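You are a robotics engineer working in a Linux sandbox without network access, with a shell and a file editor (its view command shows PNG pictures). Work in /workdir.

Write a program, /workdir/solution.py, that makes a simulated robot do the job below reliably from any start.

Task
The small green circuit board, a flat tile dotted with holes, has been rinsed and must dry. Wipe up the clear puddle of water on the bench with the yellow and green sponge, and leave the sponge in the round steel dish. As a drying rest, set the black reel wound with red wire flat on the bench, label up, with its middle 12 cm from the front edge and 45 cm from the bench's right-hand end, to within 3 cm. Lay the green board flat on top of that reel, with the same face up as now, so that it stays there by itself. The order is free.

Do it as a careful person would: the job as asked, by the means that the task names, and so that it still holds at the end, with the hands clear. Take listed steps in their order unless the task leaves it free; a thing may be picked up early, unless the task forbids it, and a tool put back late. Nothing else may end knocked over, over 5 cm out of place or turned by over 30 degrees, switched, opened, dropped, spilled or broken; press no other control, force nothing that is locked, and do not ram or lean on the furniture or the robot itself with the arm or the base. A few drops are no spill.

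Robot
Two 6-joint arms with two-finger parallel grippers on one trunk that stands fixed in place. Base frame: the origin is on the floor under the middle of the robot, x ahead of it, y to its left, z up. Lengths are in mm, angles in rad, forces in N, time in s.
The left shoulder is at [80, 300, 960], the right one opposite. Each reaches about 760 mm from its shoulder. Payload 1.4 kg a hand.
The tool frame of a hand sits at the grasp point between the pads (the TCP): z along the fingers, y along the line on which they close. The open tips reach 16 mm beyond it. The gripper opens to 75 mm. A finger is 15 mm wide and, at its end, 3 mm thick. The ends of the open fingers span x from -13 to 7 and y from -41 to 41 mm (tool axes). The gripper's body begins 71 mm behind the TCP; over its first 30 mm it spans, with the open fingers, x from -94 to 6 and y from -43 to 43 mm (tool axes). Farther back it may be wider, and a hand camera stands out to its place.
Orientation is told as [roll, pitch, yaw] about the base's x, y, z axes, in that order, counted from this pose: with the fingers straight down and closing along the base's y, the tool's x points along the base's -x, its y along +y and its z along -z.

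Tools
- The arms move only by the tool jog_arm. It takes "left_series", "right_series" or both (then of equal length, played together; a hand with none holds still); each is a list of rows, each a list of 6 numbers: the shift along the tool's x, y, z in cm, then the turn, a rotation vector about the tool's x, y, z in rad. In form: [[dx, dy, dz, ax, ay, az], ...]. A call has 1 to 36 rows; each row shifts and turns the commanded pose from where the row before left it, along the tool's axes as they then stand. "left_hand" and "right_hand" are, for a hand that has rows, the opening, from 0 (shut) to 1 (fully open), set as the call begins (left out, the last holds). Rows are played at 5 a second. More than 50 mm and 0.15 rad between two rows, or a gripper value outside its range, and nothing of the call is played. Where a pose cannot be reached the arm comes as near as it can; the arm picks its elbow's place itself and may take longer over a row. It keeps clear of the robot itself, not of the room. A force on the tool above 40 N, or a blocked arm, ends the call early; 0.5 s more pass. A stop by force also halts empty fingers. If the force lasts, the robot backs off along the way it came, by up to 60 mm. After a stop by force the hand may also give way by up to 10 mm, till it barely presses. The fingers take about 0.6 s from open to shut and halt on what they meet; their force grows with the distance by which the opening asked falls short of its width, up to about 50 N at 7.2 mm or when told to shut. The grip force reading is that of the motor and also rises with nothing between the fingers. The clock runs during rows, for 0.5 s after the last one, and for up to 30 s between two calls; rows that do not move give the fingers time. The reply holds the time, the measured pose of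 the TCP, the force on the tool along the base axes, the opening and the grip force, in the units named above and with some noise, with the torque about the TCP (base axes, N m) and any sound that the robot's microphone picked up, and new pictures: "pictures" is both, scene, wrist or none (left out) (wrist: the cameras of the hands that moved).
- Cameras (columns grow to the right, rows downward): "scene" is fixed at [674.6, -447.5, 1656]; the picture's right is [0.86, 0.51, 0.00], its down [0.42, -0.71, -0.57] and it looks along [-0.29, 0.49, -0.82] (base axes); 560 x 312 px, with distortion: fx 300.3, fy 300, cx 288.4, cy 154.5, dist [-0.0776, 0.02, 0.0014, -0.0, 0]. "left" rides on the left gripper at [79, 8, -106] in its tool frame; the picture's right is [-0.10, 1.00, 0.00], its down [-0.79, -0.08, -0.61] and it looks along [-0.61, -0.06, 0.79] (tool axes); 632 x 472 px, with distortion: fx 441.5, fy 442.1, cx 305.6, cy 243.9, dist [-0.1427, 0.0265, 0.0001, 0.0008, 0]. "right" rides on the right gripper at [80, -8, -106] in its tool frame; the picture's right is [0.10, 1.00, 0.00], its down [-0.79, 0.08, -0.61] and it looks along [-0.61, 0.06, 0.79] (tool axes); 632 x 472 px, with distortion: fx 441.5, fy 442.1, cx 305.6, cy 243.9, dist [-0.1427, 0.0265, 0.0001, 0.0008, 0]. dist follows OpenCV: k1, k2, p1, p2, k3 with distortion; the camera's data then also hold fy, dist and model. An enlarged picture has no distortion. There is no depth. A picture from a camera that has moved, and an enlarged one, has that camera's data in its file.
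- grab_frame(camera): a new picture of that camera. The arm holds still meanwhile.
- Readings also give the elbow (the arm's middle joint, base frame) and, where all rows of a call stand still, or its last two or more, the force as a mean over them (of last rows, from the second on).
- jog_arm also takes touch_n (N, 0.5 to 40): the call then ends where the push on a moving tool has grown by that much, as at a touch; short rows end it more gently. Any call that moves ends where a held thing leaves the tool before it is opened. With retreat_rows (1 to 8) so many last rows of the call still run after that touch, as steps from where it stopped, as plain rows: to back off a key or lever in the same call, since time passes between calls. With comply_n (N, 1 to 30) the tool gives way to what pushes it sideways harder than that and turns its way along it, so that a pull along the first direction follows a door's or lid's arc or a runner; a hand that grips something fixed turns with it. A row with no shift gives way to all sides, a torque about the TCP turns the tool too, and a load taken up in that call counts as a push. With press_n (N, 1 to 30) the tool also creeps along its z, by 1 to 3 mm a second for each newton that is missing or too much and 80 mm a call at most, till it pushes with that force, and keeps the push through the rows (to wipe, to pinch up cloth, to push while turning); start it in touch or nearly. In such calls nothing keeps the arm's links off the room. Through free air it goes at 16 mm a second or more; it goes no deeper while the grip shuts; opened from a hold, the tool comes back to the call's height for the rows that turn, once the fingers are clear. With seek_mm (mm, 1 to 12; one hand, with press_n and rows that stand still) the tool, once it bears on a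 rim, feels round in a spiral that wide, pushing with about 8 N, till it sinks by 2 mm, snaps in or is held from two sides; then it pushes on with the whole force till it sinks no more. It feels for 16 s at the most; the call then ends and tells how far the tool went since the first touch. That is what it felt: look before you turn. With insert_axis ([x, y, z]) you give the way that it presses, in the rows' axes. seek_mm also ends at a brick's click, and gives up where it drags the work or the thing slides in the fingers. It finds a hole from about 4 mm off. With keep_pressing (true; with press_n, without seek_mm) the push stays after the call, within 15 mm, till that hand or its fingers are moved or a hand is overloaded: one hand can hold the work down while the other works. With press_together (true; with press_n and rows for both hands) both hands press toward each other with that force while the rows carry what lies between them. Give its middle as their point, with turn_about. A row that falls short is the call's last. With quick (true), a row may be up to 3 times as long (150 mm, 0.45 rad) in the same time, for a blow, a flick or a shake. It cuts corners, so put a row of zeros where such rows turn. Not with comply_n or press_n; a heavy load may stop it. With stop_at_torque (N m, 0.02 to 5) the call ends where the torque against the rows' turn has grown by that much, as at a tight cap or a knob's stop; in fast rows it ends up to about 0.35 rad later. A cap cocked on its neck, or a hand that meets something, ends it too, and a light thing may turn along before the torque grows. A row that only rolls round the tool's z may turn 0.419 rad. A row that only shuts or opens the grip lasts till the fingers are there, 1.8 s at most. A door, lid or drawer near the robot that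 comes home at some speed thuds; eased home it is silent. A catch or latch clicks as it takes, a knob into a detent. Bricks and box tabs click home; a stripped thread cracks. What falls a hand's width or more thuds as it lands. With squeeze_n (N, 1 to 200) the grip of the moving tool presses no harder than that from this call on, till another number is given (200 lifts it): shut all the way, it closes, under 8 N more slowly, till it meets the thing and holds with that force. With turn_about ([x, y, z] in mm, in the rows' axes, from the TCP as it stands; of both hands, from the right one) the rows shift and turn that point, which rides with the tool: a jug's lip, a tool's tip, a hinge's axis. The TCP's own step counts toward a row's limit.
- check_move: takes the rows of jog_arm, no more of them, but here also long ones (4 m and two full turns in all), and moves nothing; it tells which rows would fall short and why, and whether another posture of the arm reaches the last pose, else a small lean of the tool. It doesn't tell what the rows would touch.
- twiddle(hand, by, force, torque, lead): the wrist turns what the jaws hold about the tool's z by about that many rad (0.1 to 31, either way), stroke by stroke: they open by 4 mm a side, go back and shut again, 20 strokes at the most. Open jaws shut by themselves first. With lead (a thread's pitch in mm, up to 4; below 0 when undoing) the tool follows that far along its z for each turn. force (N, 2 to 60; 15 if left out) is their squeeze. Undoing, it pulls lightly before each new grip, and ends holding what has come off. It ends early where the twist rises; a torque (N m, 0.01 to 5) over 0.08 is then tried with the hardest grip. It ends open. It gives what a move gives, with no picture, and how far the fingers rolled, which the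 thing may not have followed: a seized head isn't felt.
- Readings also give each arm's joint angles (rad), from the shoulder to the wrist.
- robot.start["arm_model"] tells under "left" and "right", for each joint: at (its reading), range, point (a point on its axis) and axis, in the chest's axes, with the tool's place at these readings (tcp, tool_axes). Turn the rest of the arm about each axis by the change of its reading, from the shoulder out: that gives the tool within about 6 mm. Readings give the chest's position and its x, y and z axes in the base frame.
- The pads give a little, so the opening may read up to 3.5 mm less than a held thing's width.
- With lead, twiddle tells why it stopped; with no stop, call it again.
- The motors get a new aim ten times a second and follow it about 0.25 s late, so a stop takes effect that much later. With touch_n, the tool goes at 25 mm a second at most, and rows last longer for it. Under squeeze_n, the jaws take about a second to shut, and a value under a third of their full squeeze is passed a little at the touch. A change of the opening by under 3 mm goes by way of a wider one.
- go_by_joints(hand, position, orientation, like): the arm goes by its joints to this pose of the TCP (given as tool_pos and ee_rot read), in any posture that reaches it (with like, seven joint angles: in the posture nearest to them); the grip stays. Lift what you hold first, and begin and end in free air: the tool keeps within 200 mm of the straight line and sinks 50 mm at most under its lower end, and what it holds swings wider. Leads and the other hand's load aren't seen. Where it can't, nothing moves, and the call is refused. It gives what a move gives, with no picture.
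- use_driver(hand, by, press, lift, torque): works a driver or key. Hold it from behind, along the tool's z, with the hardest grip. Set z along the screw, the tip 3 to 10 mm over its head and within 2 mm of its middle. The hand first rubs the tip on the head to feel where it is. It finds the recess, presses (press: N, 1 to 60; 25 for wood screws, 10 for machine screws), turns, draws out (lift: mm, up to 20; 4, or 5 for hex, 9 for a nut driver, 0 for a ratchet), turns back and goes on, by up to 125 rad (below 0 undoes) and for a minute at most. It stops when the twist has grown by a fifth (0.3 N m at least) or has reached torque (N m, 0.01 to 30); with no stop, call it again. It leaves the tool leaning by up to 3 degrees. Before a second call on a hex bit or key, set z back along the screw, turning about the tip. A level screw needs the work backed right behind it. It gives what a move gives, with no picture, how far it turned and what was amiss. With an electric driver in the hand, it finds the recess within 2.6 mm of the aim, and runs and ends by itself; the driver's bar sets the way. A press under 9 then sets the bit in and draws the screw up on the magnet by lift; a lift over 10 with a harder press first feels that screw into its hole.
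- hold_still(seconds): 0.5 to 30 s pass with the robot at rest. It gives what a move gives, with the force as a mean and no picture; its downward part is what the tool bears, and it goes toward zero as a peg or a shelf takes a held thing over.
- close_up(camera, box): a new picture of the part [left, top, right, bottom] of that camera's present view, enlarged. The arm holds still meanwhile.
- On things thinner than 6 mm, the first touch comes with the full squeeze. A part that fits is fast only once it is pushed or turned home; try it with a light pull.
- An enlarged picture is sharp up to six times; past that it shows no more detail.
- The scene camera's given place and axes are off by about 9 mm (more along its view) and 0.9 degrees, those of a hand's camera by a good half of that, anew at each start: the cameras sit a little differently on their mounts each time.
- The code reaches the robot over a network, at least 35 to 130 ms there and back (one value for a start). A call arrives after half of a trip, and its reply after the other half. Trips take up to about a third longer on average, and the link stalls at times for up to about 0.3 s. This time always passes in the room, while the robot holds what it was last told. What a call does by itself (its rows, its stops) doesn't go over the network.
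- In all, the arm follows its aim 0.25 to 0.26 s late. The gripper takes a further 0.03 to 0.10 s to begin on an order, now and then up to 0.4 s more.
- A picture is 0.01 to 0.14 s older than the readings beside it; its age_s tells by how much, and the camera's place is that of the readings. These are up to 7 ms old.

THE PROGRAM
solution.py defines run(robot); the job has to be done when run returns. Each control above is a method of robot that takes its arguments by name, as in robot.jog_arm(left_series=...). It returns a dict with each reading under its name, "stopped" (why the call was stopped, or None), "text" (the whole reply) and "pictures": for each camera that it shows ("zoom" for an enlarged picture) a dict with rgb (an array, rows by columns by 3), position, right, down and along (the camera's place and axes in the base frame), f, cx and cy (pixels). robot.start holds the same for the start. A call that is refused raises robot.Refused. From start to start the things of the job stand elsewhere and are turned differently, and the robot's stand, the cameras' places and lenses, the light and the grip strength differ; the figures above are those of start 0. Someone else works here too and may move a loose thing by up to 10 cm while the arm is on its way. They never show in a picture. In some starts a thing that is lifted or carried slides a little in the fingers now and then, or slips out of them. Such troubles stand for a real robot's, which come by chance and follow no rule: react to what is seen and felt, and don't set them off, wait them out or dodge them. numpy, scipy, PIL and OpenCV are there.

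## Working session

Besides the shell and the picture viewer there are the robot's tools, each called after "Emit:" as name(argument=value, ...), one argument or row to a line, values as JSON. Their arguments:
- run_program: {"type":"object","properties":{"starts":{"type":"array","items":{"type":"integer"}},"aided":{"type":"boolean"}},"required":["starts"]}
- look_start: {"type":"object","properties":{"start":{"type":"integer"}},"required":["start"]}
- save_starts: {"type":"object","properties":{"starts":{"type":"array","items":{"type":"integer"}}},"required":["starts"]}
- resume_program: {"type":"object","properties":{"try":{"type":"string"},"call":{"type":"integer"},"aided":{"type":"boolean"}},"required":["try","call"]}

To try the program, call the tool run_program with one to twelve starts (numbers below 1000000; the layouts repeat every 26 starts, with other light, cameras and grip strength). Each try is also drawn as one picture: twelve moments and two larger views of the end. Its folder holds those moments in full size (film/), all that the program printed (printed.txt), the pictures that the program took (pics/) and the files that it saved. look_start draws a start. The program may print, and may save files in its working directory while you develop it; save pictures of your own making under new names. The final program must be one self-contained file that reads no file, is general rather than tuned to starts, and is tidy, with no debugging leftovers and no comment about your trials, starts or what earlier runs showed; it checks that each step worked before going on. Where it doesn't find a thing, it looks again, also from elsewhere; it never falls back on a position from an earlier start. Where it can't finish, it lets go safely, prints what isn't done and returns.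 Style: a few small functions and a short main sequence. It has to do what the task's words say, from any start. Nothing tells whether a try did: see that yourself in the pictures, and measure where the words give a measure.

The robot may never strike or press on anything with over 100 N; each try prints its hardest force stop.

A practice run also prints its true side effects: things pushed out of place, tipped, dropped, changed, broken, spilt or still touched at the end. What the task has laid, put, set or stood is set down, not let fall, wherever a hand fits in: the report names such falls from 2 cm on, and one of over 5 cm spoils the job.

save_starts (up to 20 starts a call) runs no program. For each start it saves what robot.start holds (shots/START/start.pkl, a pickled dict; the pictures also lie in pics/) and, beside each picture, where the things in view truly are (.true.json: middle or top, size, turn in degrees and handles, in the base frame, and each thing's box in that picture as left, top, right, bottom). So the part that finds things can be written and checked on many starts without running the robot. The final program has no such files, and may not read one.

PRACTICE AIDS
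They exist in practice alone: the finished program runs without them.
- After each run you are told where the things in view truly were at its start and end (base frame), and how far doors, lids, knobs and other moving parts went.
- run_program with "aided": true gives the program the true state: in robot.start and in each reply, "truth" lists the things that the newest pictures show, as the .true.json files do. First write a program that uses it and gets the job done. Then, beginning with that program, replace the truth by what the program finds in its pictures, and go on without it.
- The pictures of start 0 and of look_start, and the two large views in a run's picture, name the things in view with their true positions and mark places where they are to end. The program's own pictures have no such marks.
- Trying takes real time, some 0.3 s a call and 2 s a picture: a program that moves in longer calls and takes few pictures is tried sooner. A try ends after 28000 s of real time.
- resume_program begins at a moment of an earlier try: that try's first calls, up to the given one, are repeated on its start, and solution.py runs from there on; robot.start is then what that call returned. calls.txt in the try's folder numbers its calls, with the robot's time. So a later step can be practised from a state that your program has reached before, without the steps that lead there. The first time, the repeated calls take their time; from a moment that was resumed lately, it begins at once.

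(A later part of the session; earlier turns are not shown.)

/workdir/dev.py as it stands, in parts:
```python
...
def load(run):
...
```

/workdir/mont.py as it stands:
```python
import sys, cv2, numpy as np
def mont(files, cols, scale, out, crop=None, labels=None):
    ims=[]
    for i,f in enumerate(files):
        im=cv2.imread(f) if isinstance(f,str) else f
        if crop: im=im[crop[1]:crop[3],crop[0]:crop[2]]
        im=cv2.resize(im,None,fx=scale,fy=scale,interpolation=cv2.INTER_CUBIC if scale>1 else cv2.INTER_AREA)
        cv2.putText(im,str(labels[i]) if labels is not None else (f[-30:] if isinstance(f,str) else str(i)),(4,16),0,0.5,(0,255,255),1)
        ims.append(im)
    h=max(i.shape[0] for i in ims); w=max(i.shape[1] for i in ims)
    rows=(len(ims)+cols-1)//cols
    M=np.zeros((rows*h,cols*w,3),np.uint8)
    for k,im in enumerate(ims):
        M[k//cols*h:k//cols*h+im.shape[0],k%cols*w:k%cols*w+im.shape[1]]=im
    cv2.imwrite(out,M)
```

```bash
cd /workdir && ls runs/009_start0 runs/009_start0/pics | head -120; grep -n "" runs/009_start0/dbg.txt | sed -n 60,170p | cut -c1-200
```

```text
runs/009_start0:
calls.txt
dbg.txt
film
film.png
log.pkl
pics
printed.txt
solution.py

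runs/009_start0/pics:
000_left.json
000_left.png
000_right.json
000_right.png
000_scene.json
000_scene.png
003_left.json
003_left.png
008_left.json
008_left.png
011_left.json
011_left.png
013_left.json
013_left.png
015_right.json
015_right.png
019_right.json
019_right.png
021_right.json
021_right.png
024_right.json
024_right.png
027_right.json
027_right.png
031_left.json
031_left.png
035_right.json
035_right.png
037_right.json
037_right.png
040_right.json
040_right.png
073_left.json
073_left.png
080_right.json
080_right.png
094_right.json
094_right.png
097_left.json
097_left.png
100_left.json
100_left.png
102_left.json
102_left.png
132_right.json
132_right.png
136_left.json
136_left.png
138_left.json
138_left.png
140_left.json
140_left.png
144_left.json
144_left.png
158_left.json
158_left.png
172_right.json
172_right.png
175_left.json
175_left.png
177_left.json
177_left.png
179_left.json
179_left.png
183_left.json
183_left.png
189_left.json
189_left.png
203_right.json
203_right.png
206_left.json
206_left.png
208_left.json
208_left.png
210_left.json
210_left.png
213_left.json
213_left.png
226_left.json
226_left.png
238_right.json
238_right.png
242_left.json
242_left.png
244_left.json
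244_left.png
246_left.json
246_left.png
250_left.json
250_left.png
264_left.json
264_left.png
275_right.json
275_right.png
278_left.json
278_left.png
280_left.json
280_left.png
282_left.json
282_left.png
285_left.json
285_left.png
290_right.json
290_right.png
293_left.json
293_left.png
295_left.json
295_left.png
297_left.json
60:20 reel right share 1.00 strain 4.6 vis 68 rms 0.30 [487.547 214.087 859.829   0.     -0.002   0.001  -0.019]
61:20 spot reel [487.18 213.34 860.06   0.    -0.     0.    -0.02]
62:20 dish right [497.5 -72.5 902. ] 0.35
63:20 dish right [ 446.25 -246.25  902.  ] 0.66
64:20 dish right [ 448.75 -242.5   902.  ] 0.83
65:20 dish right [ 448.75 -247.5   902.  ] 0.66
66:20 side 0 301 0.014999999999999958 346 1358 638.0
67:22 side 1 -424 -0.005000000000000025 79 129 164.0
68:22 water [382. 125. 860.] 3075.75 step 0.068 other 0.00
69:22 water [385. 123. 860.] 3168.0 step 0.046 other 0.00
70:22 water [399. 101. 860.] 713.25 step 0.051 other 0.24
71:22 water [384. 124. 860.] 3125.25 step 0.064 other 0.00
72:25 water [385. 122. 860.] 3226.5 step 0.050 other 0.00
73:25 SURVEY [ 301.5385655  -425.92397821  860.            0.        ] {'board': array([526.76938185,  90.07386953, 860.49063269,   1.55871913]), 'dish': array([ 448.75, -242.5 ,  860.  ,    0.  ]), '
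74:28 sponge right share 1.00 strain 1.4 vis 90 rms 0.09 [487.231 -41.56  859.977   0.979   0.001  -0.     -0.005]
75:28 spot sponge [487.07 -40.81 859.98   0.98   0.    -0.    -0.  ]
76:28 PLAN sponge right 56 20
77:30 sponge right share 0.98 strain 0.6 vis 90 rms 0.08 [486.347 -39.855 860.051   0.973   0.001  -0.      0.008]
78:30 spot sponge [486.47 -40.15 860.06   0.98   0.    -0.     0.01]
79:31    settle [ 1.4 -0.8  3.2] [-0.1 -0.4  0.5] [ 0.5 -0.5  1.7]
80:32    settle [-0.7 -0.7 -1.6] [-0.1  0.1 -0.1] [ 1.4 -0.2  1.3]
81:33 sponge right share 0.91 strain 0.4 vis 90 rms 0.07 [485.145 -37.291 860.064   0.979   0.     -0.      0.008]
82:33 spot sponge [485.03 -37.84 860.19   0.98  -0.     0.     0.01]
83:34    settle [-0.8 -0.8 -2.3] [-0.2  0.3 -0.1] [-5.1 -2.7 -0.5]
84:35    settle [ 0.3  0.  -0.6] [ 0.   0.1 -0.2] [-5.1 -3.1 -1. ]
85:36    settle [1.7 0.7 4.6] [ 0.3 -0.4  0.2] [-1.1 -1.6  1.1]
86:37    settle [0.8 0.5 0.3] [ 0.2 -0.   0.3] [0.  0.3 1.6]
87:37 AT sponge [ 0.87791607 -0.38598106  0.25413524] [0.  0.3 1.6]
88:38 grip 0 51.4 5.3
89:38 CARRY sponge 28
90:40    settle [-1.   0.1 -2.9] [-0.3  0.5  0. ] [-1.8 -2.4 -1.2]
91:42    settle [0.1 0.9 0.5] [-0.1 -0.2 -0. ] [-6.9 -9.1 -4.1]
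92:43    settle [-1.2 -0.4 -1.8] [-0.6  0.2 -0. ] [4.5 5.4 2.5]
93:44 WIPED [-11.4  18.6  -1.1] [-1.1  4.8  6.5] 45.1
94:44 CARRY sponge 16
95:46    settle [ 4.3 -7.5 -6. ] [-1.7 -0.1 -0.3] [-2.8 -4.9 -1.7]
96:47    settle [-0.  -1.4 -3.9] [-0.7  0.1  0.4] [-1.3 -1.9 -1.8]
97:49    settle [1.3 1.6 4.2] [ 0.4  0.  -0.3] [-6.5 -5.8 -1.6]
98:50    settle [-1.1 -1.4 -3.3] [-0.6  0.4  0.1] [2.6 2.6 0.2]
99:51    settle [ 0.1 -0.7 -0.8] [-0.4  0.2  0. ] [2.1 2.7 1.5]
100:52 WIPED [22.1 -5.6 -1.2] [ 3.5 -0.6  5.6] 44.8
101:52 CARRY sponge 16
102:54    settle [-7.4  4.7 -5.8] [0.1 1.5 0.5] [-1.2 -1.3 -1.1]
103:55    settle [-0.1 -0.4 -4.3] [-0.4  0.8 -0.4] [-0.6 -1.3 -1.9]
104:57    settle [ 0.1 -0.5 -2.6] [0.1 0.1 0.1] [ 0.4 -1.6 -2.3]
105:58 REACH left ['left hand out of reach, approached as far as the arm can: row 8 (row 8: the arm would meet the other arm; short by 6.0 mm and 0.017 rad)']
106:60 film 1.0 [-0.017 -0.008  0.008  0.026  0.035]
107:60 CARRY sponge 56
108:63    settle [ 0.2  0.8 -0.1] [ 0.4  0.3 -0.3] [-4.9 -0.1 -0.9]
109:64 dish right [ 448.25 -243.    902.  ] 0.76
110:65    settle [ 3.  -2.4  3.4] [ 0.2 -0.1 -0.4] [0.3 1.3 1. ]
111:66    settle [-1.9 -2.3 -3.2] [-0.3  0.5 -0.2] [2.2 0.9 1.1]
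112:67    settle [-1.9 -1.3 -3. ] [-0.2  0.5  0. ] [-0.3 -0.7 -1.4]
113:68    settle [ 0.5 -0.3 -0.8] [-0.2  0.1  0.1] [-2.1 -0.7 -0.9]
114:69    settle [3.3 1.1 7.7] [ 0.  -1.2  0.3] [-0.2 -0.4  2.3]
115:70    settle [3.2 0.1 4.7] [ 0.1 -1.2  0.2] [-2.7 -1.2  2.8]
116:71    settle [3.3 0.8 3.4] [ 0.2 -1.1 -0.1] [-3.8 -0.7  3.7]
117:71 DOWN sponge [3.3 0.8 2.4] [-3.8 -0.7  3.7]
118:72 grip 75.0 74.7 0.0
119:76 sponge right share 1.00 strain 0.0 vis 90 rms 0.09 [ 449.106 -244.332  872.609    0.144   -0.011    0.004   -0.001]
120:76 spot sponge [ 449.11 -244.33  872.61    0.14   -0.01    0.     -0.  ]
121:76 dish right [ 447.5  -243.75  902.  ] 0.91
122:76 IN DISH [ 1.60619724 -0.58243517 12.60860921]
123:79 reel left share 1.00 strain 3.7 vis 90 rms 0.10 [488.661 209.716 859.904  -0.      0.001   0.001  -0.009]
124:79 spot reel [487.85 211.67 859.91  -0.     0.     0.    -0.01]
125:79 REEL OFF [ 66.30999068 187.59550832  -0.08947082  -0.00000025]
126:79 PLAN reel left -12 20
127:81 reel left share 1.00 strain 2.4 vis 90 rms 0.07 [488.031 211.281 859.958  -0.      0.001   0.002  -0.003]
128:81 spot reel [488.18 211.21 859.91  -0.     0.     0.    -0.  ]
129:82    settle [-0.7 -0.  -0.5] [-0.1  0.1 -0. ] [-0.7 -0.7  1.1]
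130:83 reel left share 1.00 strain 0.7 vis 90 rms 0.07 [487.101 212.539 859.991  -0.      0.001   0.001  -0.   ]
131:83 spot reel [487.4  212.4  859.87  -0.     0.     0.     0.  ]
132:84    settle [ 0.  -0.2 -1.6] [ 0.  -0.1  0.1] [-1.4  0.6  0.8]
133:85    settle [-0.1 -0.4 -1.5] [ 0.  -0.1  0.1] [-2.3 -0.7  0.8]
134:86    settle [-0.6  0.2 -1.4] [0.1 0.1 0.1] [-1.7  0.7  0.3]
135:87    settle [-1.   0.3 -1.5] [ 0.2  0.2 -0.2] [-2.1  0.5 -0.8]
136:88    settle [ 1.3 -0.1  4.5] [ 0.  -0.2 -0.1] [ 0.1 -0.4  1.6]
137:89    settle [1.8 0.3 2.3] [-0.  -0.4 -0. ] [ 3.2 -1.7  1.3]
138:90    settle [ 1.6 -0.2  2.1] [-0.1 -0.4 -0.1] [ 0.9 -0.4  3.4]
139:90 AT reel [1.6070741  0.13652835 2.09981342] [ 0.9 -0.4  3.4]
140:91 grip 0 53.3 10.7
141:91 CARRY reel 16
142:93    settle [-2.5  1.2 -6.1] [0.1 1.  0.1] [ 0.2 -1.  -1.4]
143:94    settle [-1.2  0.5 -2.2] [0.2 0.3 0. ] [ 3.6 -0.2 -1.2]
144:96    settle [-0.5  0.1  1.3] [ 0.3 -0.1 -0.3] [ 0.   0.9 -1.4]
145:97    settle [ 1.2 -1.   1.4] [-0.1  0.1 -0.2] [1.  0.5 0.1]
146:98    settle [-1.   0.1 -2.7] [0.1 0.4 0.1] [ 1.2 -1.   1.3]
147:99    settle [-0.6 -0.3 -2.6] [0.1 0.3 0.1] [-1.1  0.6 -1. ]
148:100    settle [-0.3  0.4 -2.2] [0.  0.2 0.1] [ 1.2 -1.1 -0.5]
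149:101    settle [ 1.9 -1.4  4.8] [-0.4 -0.6  0.2] [ 3.8 -3.6  2.8]
150:102    settle [ 1.8 -1.5  4.6] [-0.3 -0.5 -0. ] [ 2.4 -1.3  3. ]
151:103    settle [ 1.5 -1.8  4.5] [-0.4 -0.6 -0.1] [ 2.6 -1.9  4.6]
152:103 DOWN reel [ 1.5 -1.8  3.5] [ 2.6 -1.9  4.6]
153:104 grip 75.0 75.1 0.0
154:109 sponge right share 1.00 strain 0.0 vis 90 rms 0.08 [ 448.875 -242.513  872.514    0.147   -0.01     0.005   -0.   ]
155:109 spot sponge [ 449.08 -243.37  872.54    0.14   -0.01    0.     -0.  ]
156:109 dish right [ 447.5  -243.75  902.  ] 0.90
157:109 IN DISH [ 1.58257135  0.38219127 12.54192217]
158:112 reel left share 1.00 strain 0.4 vis 90 rms 0.09 [425.149  21.095 859.992  -0.652   0.      0.001  -0.001]
159:112 spot reel [425.15  21.09 859.99  -0.65   0.     0.    -0.  ]
160:112 REEL OFF [ 3.61064414 -2.98129121 -0.0076997  -0.65185219]
161:114 board left share 1.00 strain 9.7 vis 90 rms 0.09 [525.863  92.196 860.239   1.566  -0.001  -0.002   0.003]
162:114 spot board [526.75  90.07 860.24   1.56  -0.    -0.     0.  ]
163:114 ON REEL [103.02659105  64.76628006 -21.75632963] 0.15792935713712297
164:114 PLAN board left -1 20
165:116 board left share 1.00 strain 2.7 vis 90 rms 0.07 [525.023  91.027 860.136   1.552  -0.001  -0.002   0.001]
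166:116 spot board [525.38  90.9  860.11   1.55  -0.    -0.     0.  ]
167:117    settle [-1.7 -1.6  3.2] [-0.1 -0.   0.2] [-2.5  0.6  1.5]
168:118    settle [ 0.4 -0.5 -1.1] [-0.  -0.4 -0.1] [ 2.2 -1.2  2.8]
169:119 board left share 1.00 strain 1.8 vis 87 rms 0.07 [525.272  93.485 860.151   1.557  -0.001  -0.002   0.001]
170:119 spot board [525.3   93.33 860.16   1.56  -0.    -0.     0.  ]
```

View /workdir/runs/009_start0/film.png

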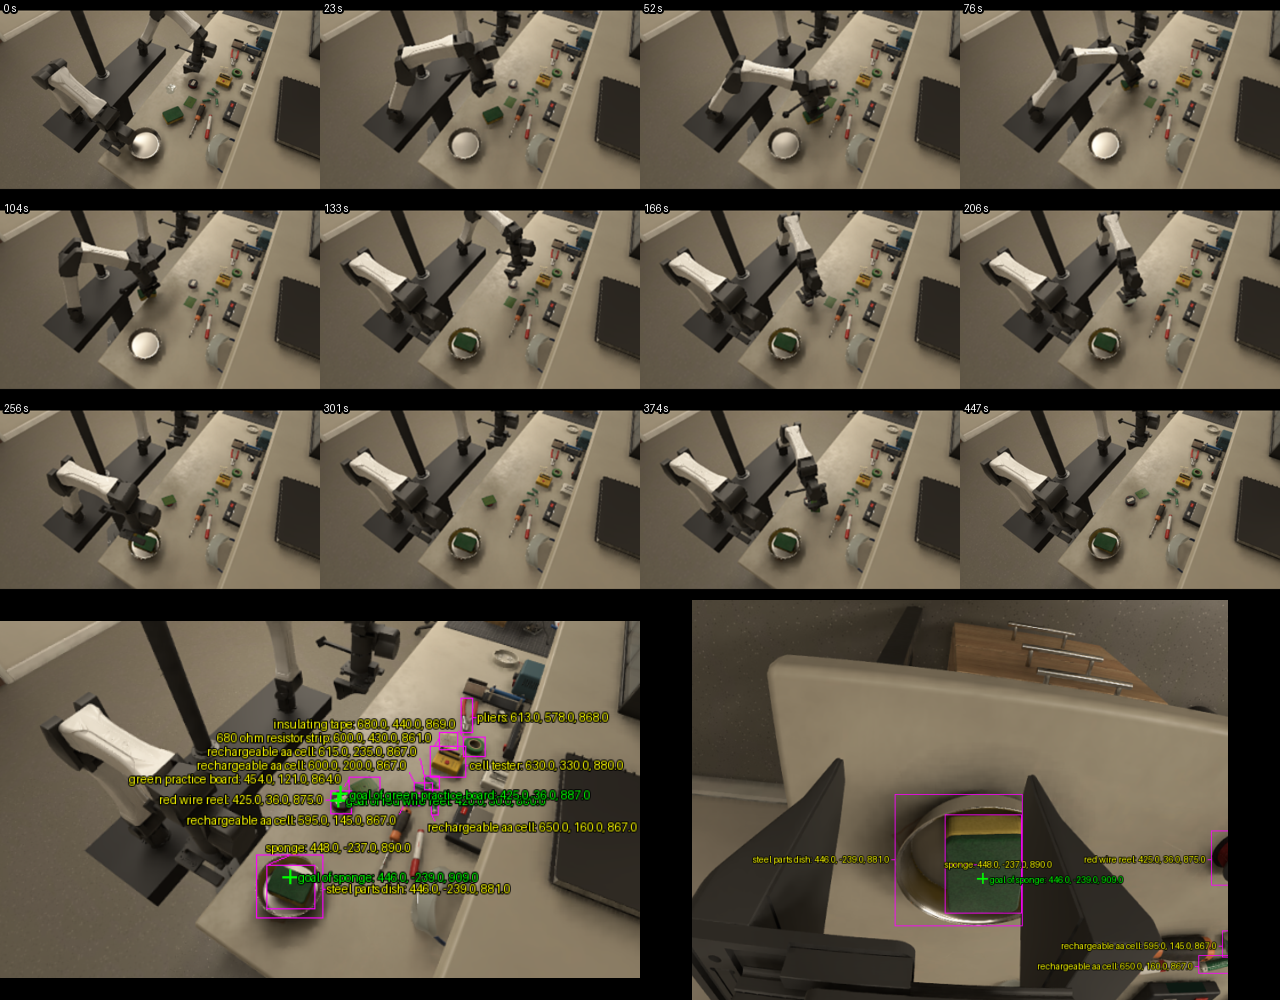

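```bash
cd /workdir && grep -n "" runs/009_start0/dbg.txt | sed -n 170,260p | cut -c1-170; python -c "
from mont import mont
r='runs/009_start0/pics/'
mont([r+f for f in ['136_left.png','144_left.png','158_left.png','175_left.png','179_left.png','183_left.png']],3,0.9,'v/a.png')"
```

```text
170:119 spot board [525.3   93.33 860.16   1.56  -0.    -0.     0.  ]
171:120    settle [ 0.6 -0.5 -3.5] [ 0.3  0.3 -0.3] [ 1.8 -1.6  1.6]
172:121    settle [-0.2  0.  -5.5] [ 0.4  0.3 -0. ] [ 3.9 -2.1  0.1]
173:122    settle [-1.3  1.9 -5.4] [0.5 0.7 0.1] [-0.4  0.5 -0.2]
174:123    settle [-0.8  1.2 -2.2] [ 0.1  0.6 -0.1] [ 2.3 -1.8 -0.9]
175:124    settle [ 0.  -1.2 11. ] [-0.5 -0.8  0.1] [-2.4  0.4 -0.4]
176:125    settle [ 2.9 -0.2  7. ] [-0.6 -1.3  0.2] [-0.1 -0.4  2.2]
177:126    settle [0.9 0.5 1.3] [-0.2 -0.4 -0.1] [-5.4  3.1  1. ]
178:126 AT board [0.91084543 0.54064645 1.26584069] [-5.4  3.1  1. ]
179:127 grip 0 69.2 12.8
180:127 CARRY board 40
181:129    settle [-0.9  0.1 -5.3] [ 0.2  0.6 -0. ] [ 2.8 -2.   1. ]
182:130    settle [-1.1 -0.  -2.7] [ 0.2  0.5 -0. ] [-1.6  0.7 -1.2]
183:132 board left share 1.00 strain 0.1 vis 72 rms 0.07 [425.096  29.207 897.158   0.94    0.01   -0.01   -0.   ]
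184:132 spot board [425.1   29.21 897.16   0.94   0.01  -0.01  -0.  ]
185:132 reel left share 1.00 strain 0.3 vis 41 rms 0.07 [423.348  27.124 860.08   -0.652   0.      0.      0.004]
186:132 spot reel [423.47  26.92 860.07  -0.65   0.     0.     0.  ]
187:133    settle [ 1.7 -0.2  4.8] [-0.  -0.6 -0. ] [ 2.4 -1.8  0.9]
188:134    settle [-0.9 -0.6  1.5] [-0.4  0.1 -0.3] [ 0.6 -0.7  0.5]
189:135    settle [-0.6 -0.2  1. ] [-0.3 -0.  -0.2] [0.3 0.4 1.2]
190:136    settle [-0.3 -0.5  5.8] [-0.5 -0.3  0.2] [ 2.1 -1.8  3.6]
191:137    settle [-0.2 -0.7  5. ] [-0.5 -0.3  0. ] [ 1.3 -0.5  5.5]
192:138    settle [ 0.2 -0.6  3.4] [-0.4 -0.2  0.2] [-1.9  0.8  4.8]
193:138 DOWN board [ 0.2 -0.6  2.4] [-1.9  0.8  4.8]
194:139 grip 75.0 75.1 0.1
195:144 sponge right share 1.00 strain 0.0 vis 90 rms 0.09 [ 449.304 -242.51   872.363    0.146   -0.014    0.002   -0.   ]
196:144 spot sponge [ 449.12 -242.63  872.56    0.15   -0.01    0.     -0.  ]
197:144 dish right [ 447.5 -242.5  902. ] 0.90
198:144 IN DISH [ 1.6219232  -0.1338831  12.55646462]
199:147 board left share 1.00 strain 0.9 vis 90 rms 0.09 [424.065  26.189 882.705   0.935   0.007   0.1    -0.   ]
200:147 spot board [424.07  26.19 882.71   0.93   0.01   0.1   -0.  ]
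201:147 reel left share 1.00 strain 0.0 vis 33 rms 0.00 [423.921  28.367 859.992  -0.652  -0.     -0.     -0.001]
202:147 spot reel [423.65  27.13 859.99  -0.65  -0.    -0.    -0.  ]
203:147 REEL OFF [ 2.11400424  3.05108155 -0.0135244  -0.65186431]
204:149 board left share 1.00 strain 0.9 vis 90 rms 0.08 [423.267  24.872 883.036   0.933   0.004   0.096   0.   ]
205:149 spot board [423.3   24.87 883.     0.93   0.     0.1    0.  ]
206:149 ON REEL [-0.40807023 -2.20197707  0.99657609] 5.510204931694289
207:149 PLAN board left -37 20
208:151 board left share 1.00 strain 0.9 vis 90 rms 0.07 [423.478  25.066 884.312   0.935   0.009   0.097   0.   ]
209:151 spot board [423.43  25.01 884.32   0.94   0.01   0.1    0.  ]
210:152    settle [ 0.5 -1.2 12.3] [-0.8 -1.1  0.1] [-0.5  0.1  1.3]
211:153    settle [-1.3  0.4 -0.4] [-0.1 -0.1  0.2] [-1.6  0.8  0.6]
212:154 board left share 1.00 strain 0.9 vis 90 rms 0.07 [422.949  25.136 883.93    0.934   0.008   0.098  -0.   ]
213:154 spot board [423.05  25.14 883.87   0.93   0.01   0.1    0.  ]
214:155    settle [0.1 0.8 0.4] [ 0.2 -0.1  0.1] [-1.2  0.8 -0.2]
215:155 AT board [-0.4085833   0.71826303  0.40876037] [-1.2  0.8 -0.2]
216:156 grip 0 69.2 12.5
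217:156 CARRY board 40
218:158    settle [ 0.5 -0.1 -1.3] [0.  0.2 0. ] [-2.6  2.3 -1.8]
219:160 board left share 0.96 strain 0.9 vis 73 rms 0.07 [424.297  26.329 898.519   0.933   0.017   0.098  -0.   ]
220:160 spot board [424.3   26.33 898.52   0.93   0.02   0.1   -0.  ]
221:160 reel left share 1.00 strain 0.2 vis 41 rms 0.07 [424.306  27.43  860.057  -0.652  -0.      0.      0.003]
222:160 spot reel [424.17  27.31 860.06  -0.65  -0.     0.     0.  ]
223:161    settle [ 0.4  0.4 -2.4] [-0.4  0.8  0. ] [ 3.6 -3.2  0.4]
224:162    settle [-1.8 -0.4 -0.5] [ 0.   0.1 -0.2] [ 2.6 -0.8 -1.9]
225:163    settle [-1.3 -0.6 -0.2] [ 0.1 -0.2 -0.1] [ 1.9 -0.7 -0.5]
226:164    settle [ 1.4 -0.5  6. ] [-0.3 -0.7 -0.1] [ 1.9 -2.5  1.2]
227:165    settle [ 1.  -0.5  4.8] [-0.3 -0.7 -0.1] [-1.4  0.7  0.2]
228:166    settle [ 1.2 -0.3  4.5] [-0.3 -0.7  0. ] [-1.6  1.9  1.1]
229:166 DOWN board [ 1.2 -0.3  3.5] [-1.6  1.9  1.1]
230:167 grip 75.0 75.1 0.0
231:172 sponge right share 1.00 strain 0.0 vis 90 rms 0.09 [ 449.357 -242.639  872.271    0.146   -0.012    0.002   -0.   ]
232:172 spot sponge [ 449.24 -242.62  872.39    0.15   -0.01    0.     -0.  ]
233:172 dish right [ 447.5 -242.5  902. ] 0.90
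234:172 IN DISH [ 1.73666731 -0.12352278 12.38893129]
235:175 board left share 1.00 strain 0.8 vis 90 rms 0.09 [424.886  25.605 882.944   0.928   0.007   0.094   0.   ]
236:175 spot board [424.89  25.61 882.94   0.93   0.01   0.09   0.  ]
237:175 reel left share 1.00 strain 0.1 vis 35 rms 0.01 [424.056  26.318 859.977  -0.652  -0.     -0.     -0.002]
238:175 spot reel [424.16  27.1  859.98  -0.65  -0.    -0.    -0.  ]
239:175 REEL OFF [ 2.62548466  3.02854831 -0.01842006 -0.65186351]
240:177 board left share 1.00 strain 0.9 vis 90 rms 0.09 [426.241  27.966 883.058   0.931   0.007   0.096   0.   ]
241:177 spot board [426.19  27.93 883.02   0.93   0.01   0.1    0.  ]
242:177 ON REEL [1.99813263 0.80552637 1.01719883] 5.547235459650466
243:177 PLAN board left -37 20
244:179 board left share 1.00 strain 0.8 vis 90 rms 0.07 [426.197  28.103 883.827   0.935   0.011   0.091   0.   ]
245:179 spot board [426.18  28.05 883.81   0.93   0.01   0.09   0.  ]
246:180    settle [ 2.1  1.6 10. ] [-0.6 -1.1 -0.3] [-1.3  0.2  2.1]
247:181    settle [ 1.   1.1 -0.9] [ 0.1 -0.2  0. ] [ 0.2 -0.5  2.2]
248:182 board left share 1.00 strain 0.8 vis 90 rms 0.07 [424.859  26.737 883.337   0.932   0.009   0.093  -0.   ]
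249:182 spot board [424.85  27.04 883.26   0.93   0.01   0.09   0.  ]
250:183    settle [-0.2  2.  -1.8] [0.4 0.5 0.1] [-1.9  3.3 -1.4]
251:184    settle [ 0.6  0.7 -2.2] [0.1 0.3 0.1] [ 1.7 -0.9  0.4]
252:185    settle [-0.4 -1.2 -3.5] [ 0.1 -0.  -0. ] [ 7.9 -4.6  1.2]
253:186    settle [-1.2 -0.3 -4.2] [0.2 0.2 0.1] [-0.1 -0.5 -0.8]
254:187    settle [-2.6  1.4  9.5] [-0.1 -0.2  0. ] [-3.3  2.7 -0.9]
255:188    settle [ 1.1 -1.2  0.2] [-0.2 -0.3  0.1] [-2.2  1.7  0.3]
256:189    settle [ 1.3 -1.2 -0.3] [-0.  -0.2 -0.3] [-3.4  3.3 -1.1]
257:189 AT board [ 1.77225257 -0.20915993 -0.33085566] [-3.4  3.3 -1.1]
258:190 grip 0 69.2 13.2
259:190 CARRY board 40
260:192    settle [-0.9  1.1 -3.7] [ 0.3  0.6 -0. ] [ 2.5 -2.9 -1.5]
```

View /workdir/v/a.png

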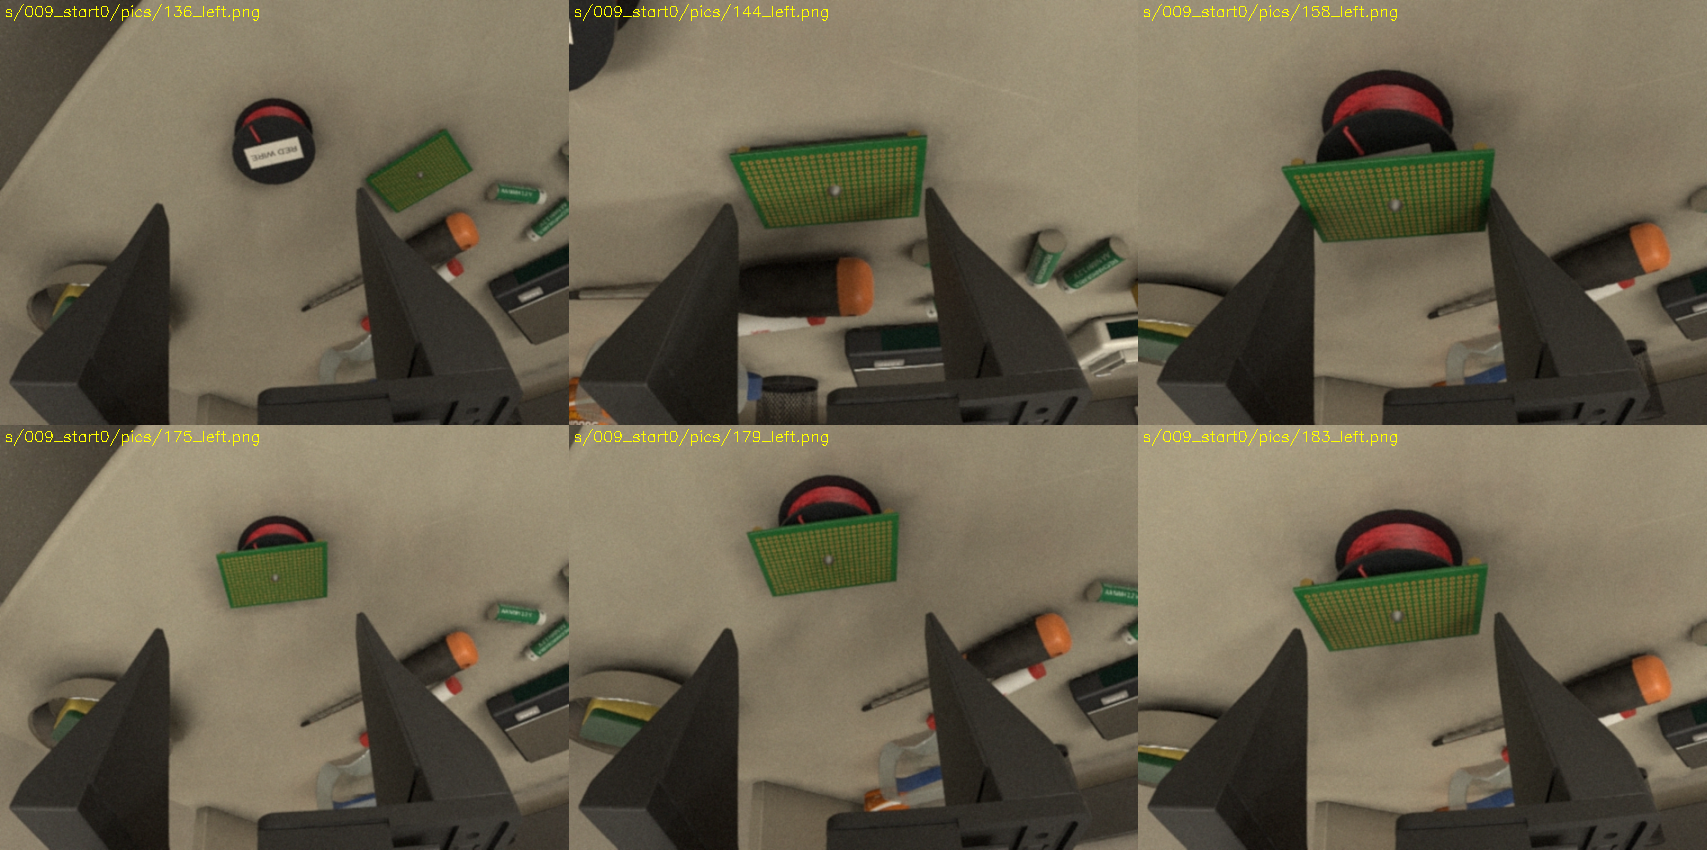

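```bash
cd /workdir && python -c "
from mont import mont
import cv2
r='runs/009_start0/pics/'
def c(f,b): 
    im=cv2.imread(r+f)[b[1]:b[3],b[0]:b[2]]; return cv2.resize(im,(600,600),interpolation=cv2.INTER_CUBIC)
mont([c('102_left.png',(190,40,390,240)),c('100_left.png',(220,40,380,200)),c('158_left.png',(180,60,380,260)),c('136_left.png',(240,90,370,220)),c('183_left.png',(190,80,390,280)),c('179_left.png',(190,40,380,230))],3,1,'v/a.png')"; python - <<'E'
import json
t=json.load(open('/workdir/shots/0/pics/000_left.true.json')) if __import__('os').path.exists('/workdir/shots/0/pics/000_left.true.json') else None
import glob; print(glob.glob('/workdir/shots/0/*'), glob.glob('/workdir/shots/0/*/*'))
E
cat top.py | head -20
```

```text
['/workdir/shots/0/start.pkl', '/workdir/shots/0/pics'] ['/workdir/shots/0/pics/000_scene.png', '/workdir/shots/0/pics/000_left.json', '/workdir/shots/0/pics/000_left.png', '/workdir/shots/0/pics/000_scene.json', '/workdir/shots/0/pics/000_scene.true.json', '/workdir/shots/0/pics/000_right.true.json', '/workdir/shots/0/pics/000_right.png', '/workdir/shots/0/pics/000_left.true.json', '/workdir/shots/0/pics/000_right.json']
from base import *
import json
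from mont import mont
def truth(s):
    return {t['name']:t for t in json.load(open(f'shots/{s}/pics/000_scene.true.json'))['things']}
def topview(c,x0,x1,y0,y1,z=860,res=2):
    xs=np.arange(x1,x0,-res); ys=np.arange(y1,y0,-res)
    X,Y=np.meshgrid(xs,ys,indexing='ij')
    uv=c.proj(np.c_[X.ravel(),Y.ravel(),np.full(X.size,z)]).reshape(*X.shape,2).astype(np.float32)
    return cv2.remap(c.rgb,uv[...,0],uv[...,1],cv2.INTER_CUBIC)
if __name__=='__main__':
    ims=[]
    for s in range(26):
        d=pickle.load(open(f'shots/{s}/start.pkl','rb')); T=truth(s)
        b=T['green practice board']['centre']; fx,ry=b[0]-220,b[1]-510
        im=topview(Cam(d['pictures']['scene']),fx-40,fx+400,ry-40,ry+720,res=2)[...,::-1].copy()
        cv2.circle(im,((720-450)//2,(400-120)//2),15,(0,0,255),1)
        cv2.line(im,(0,200),(360,200),(255,0,0),1);cv2.line(im,(360,0),(360,200),(255,0,0),1)
        ims.append(im)
        c=np.array(T['sponge']['corners'])[:,:2]; e=[c[1]-c[0],c[2]-c[1]]; e.sort(key=lambda v:-np.linalg.norm(v))
```

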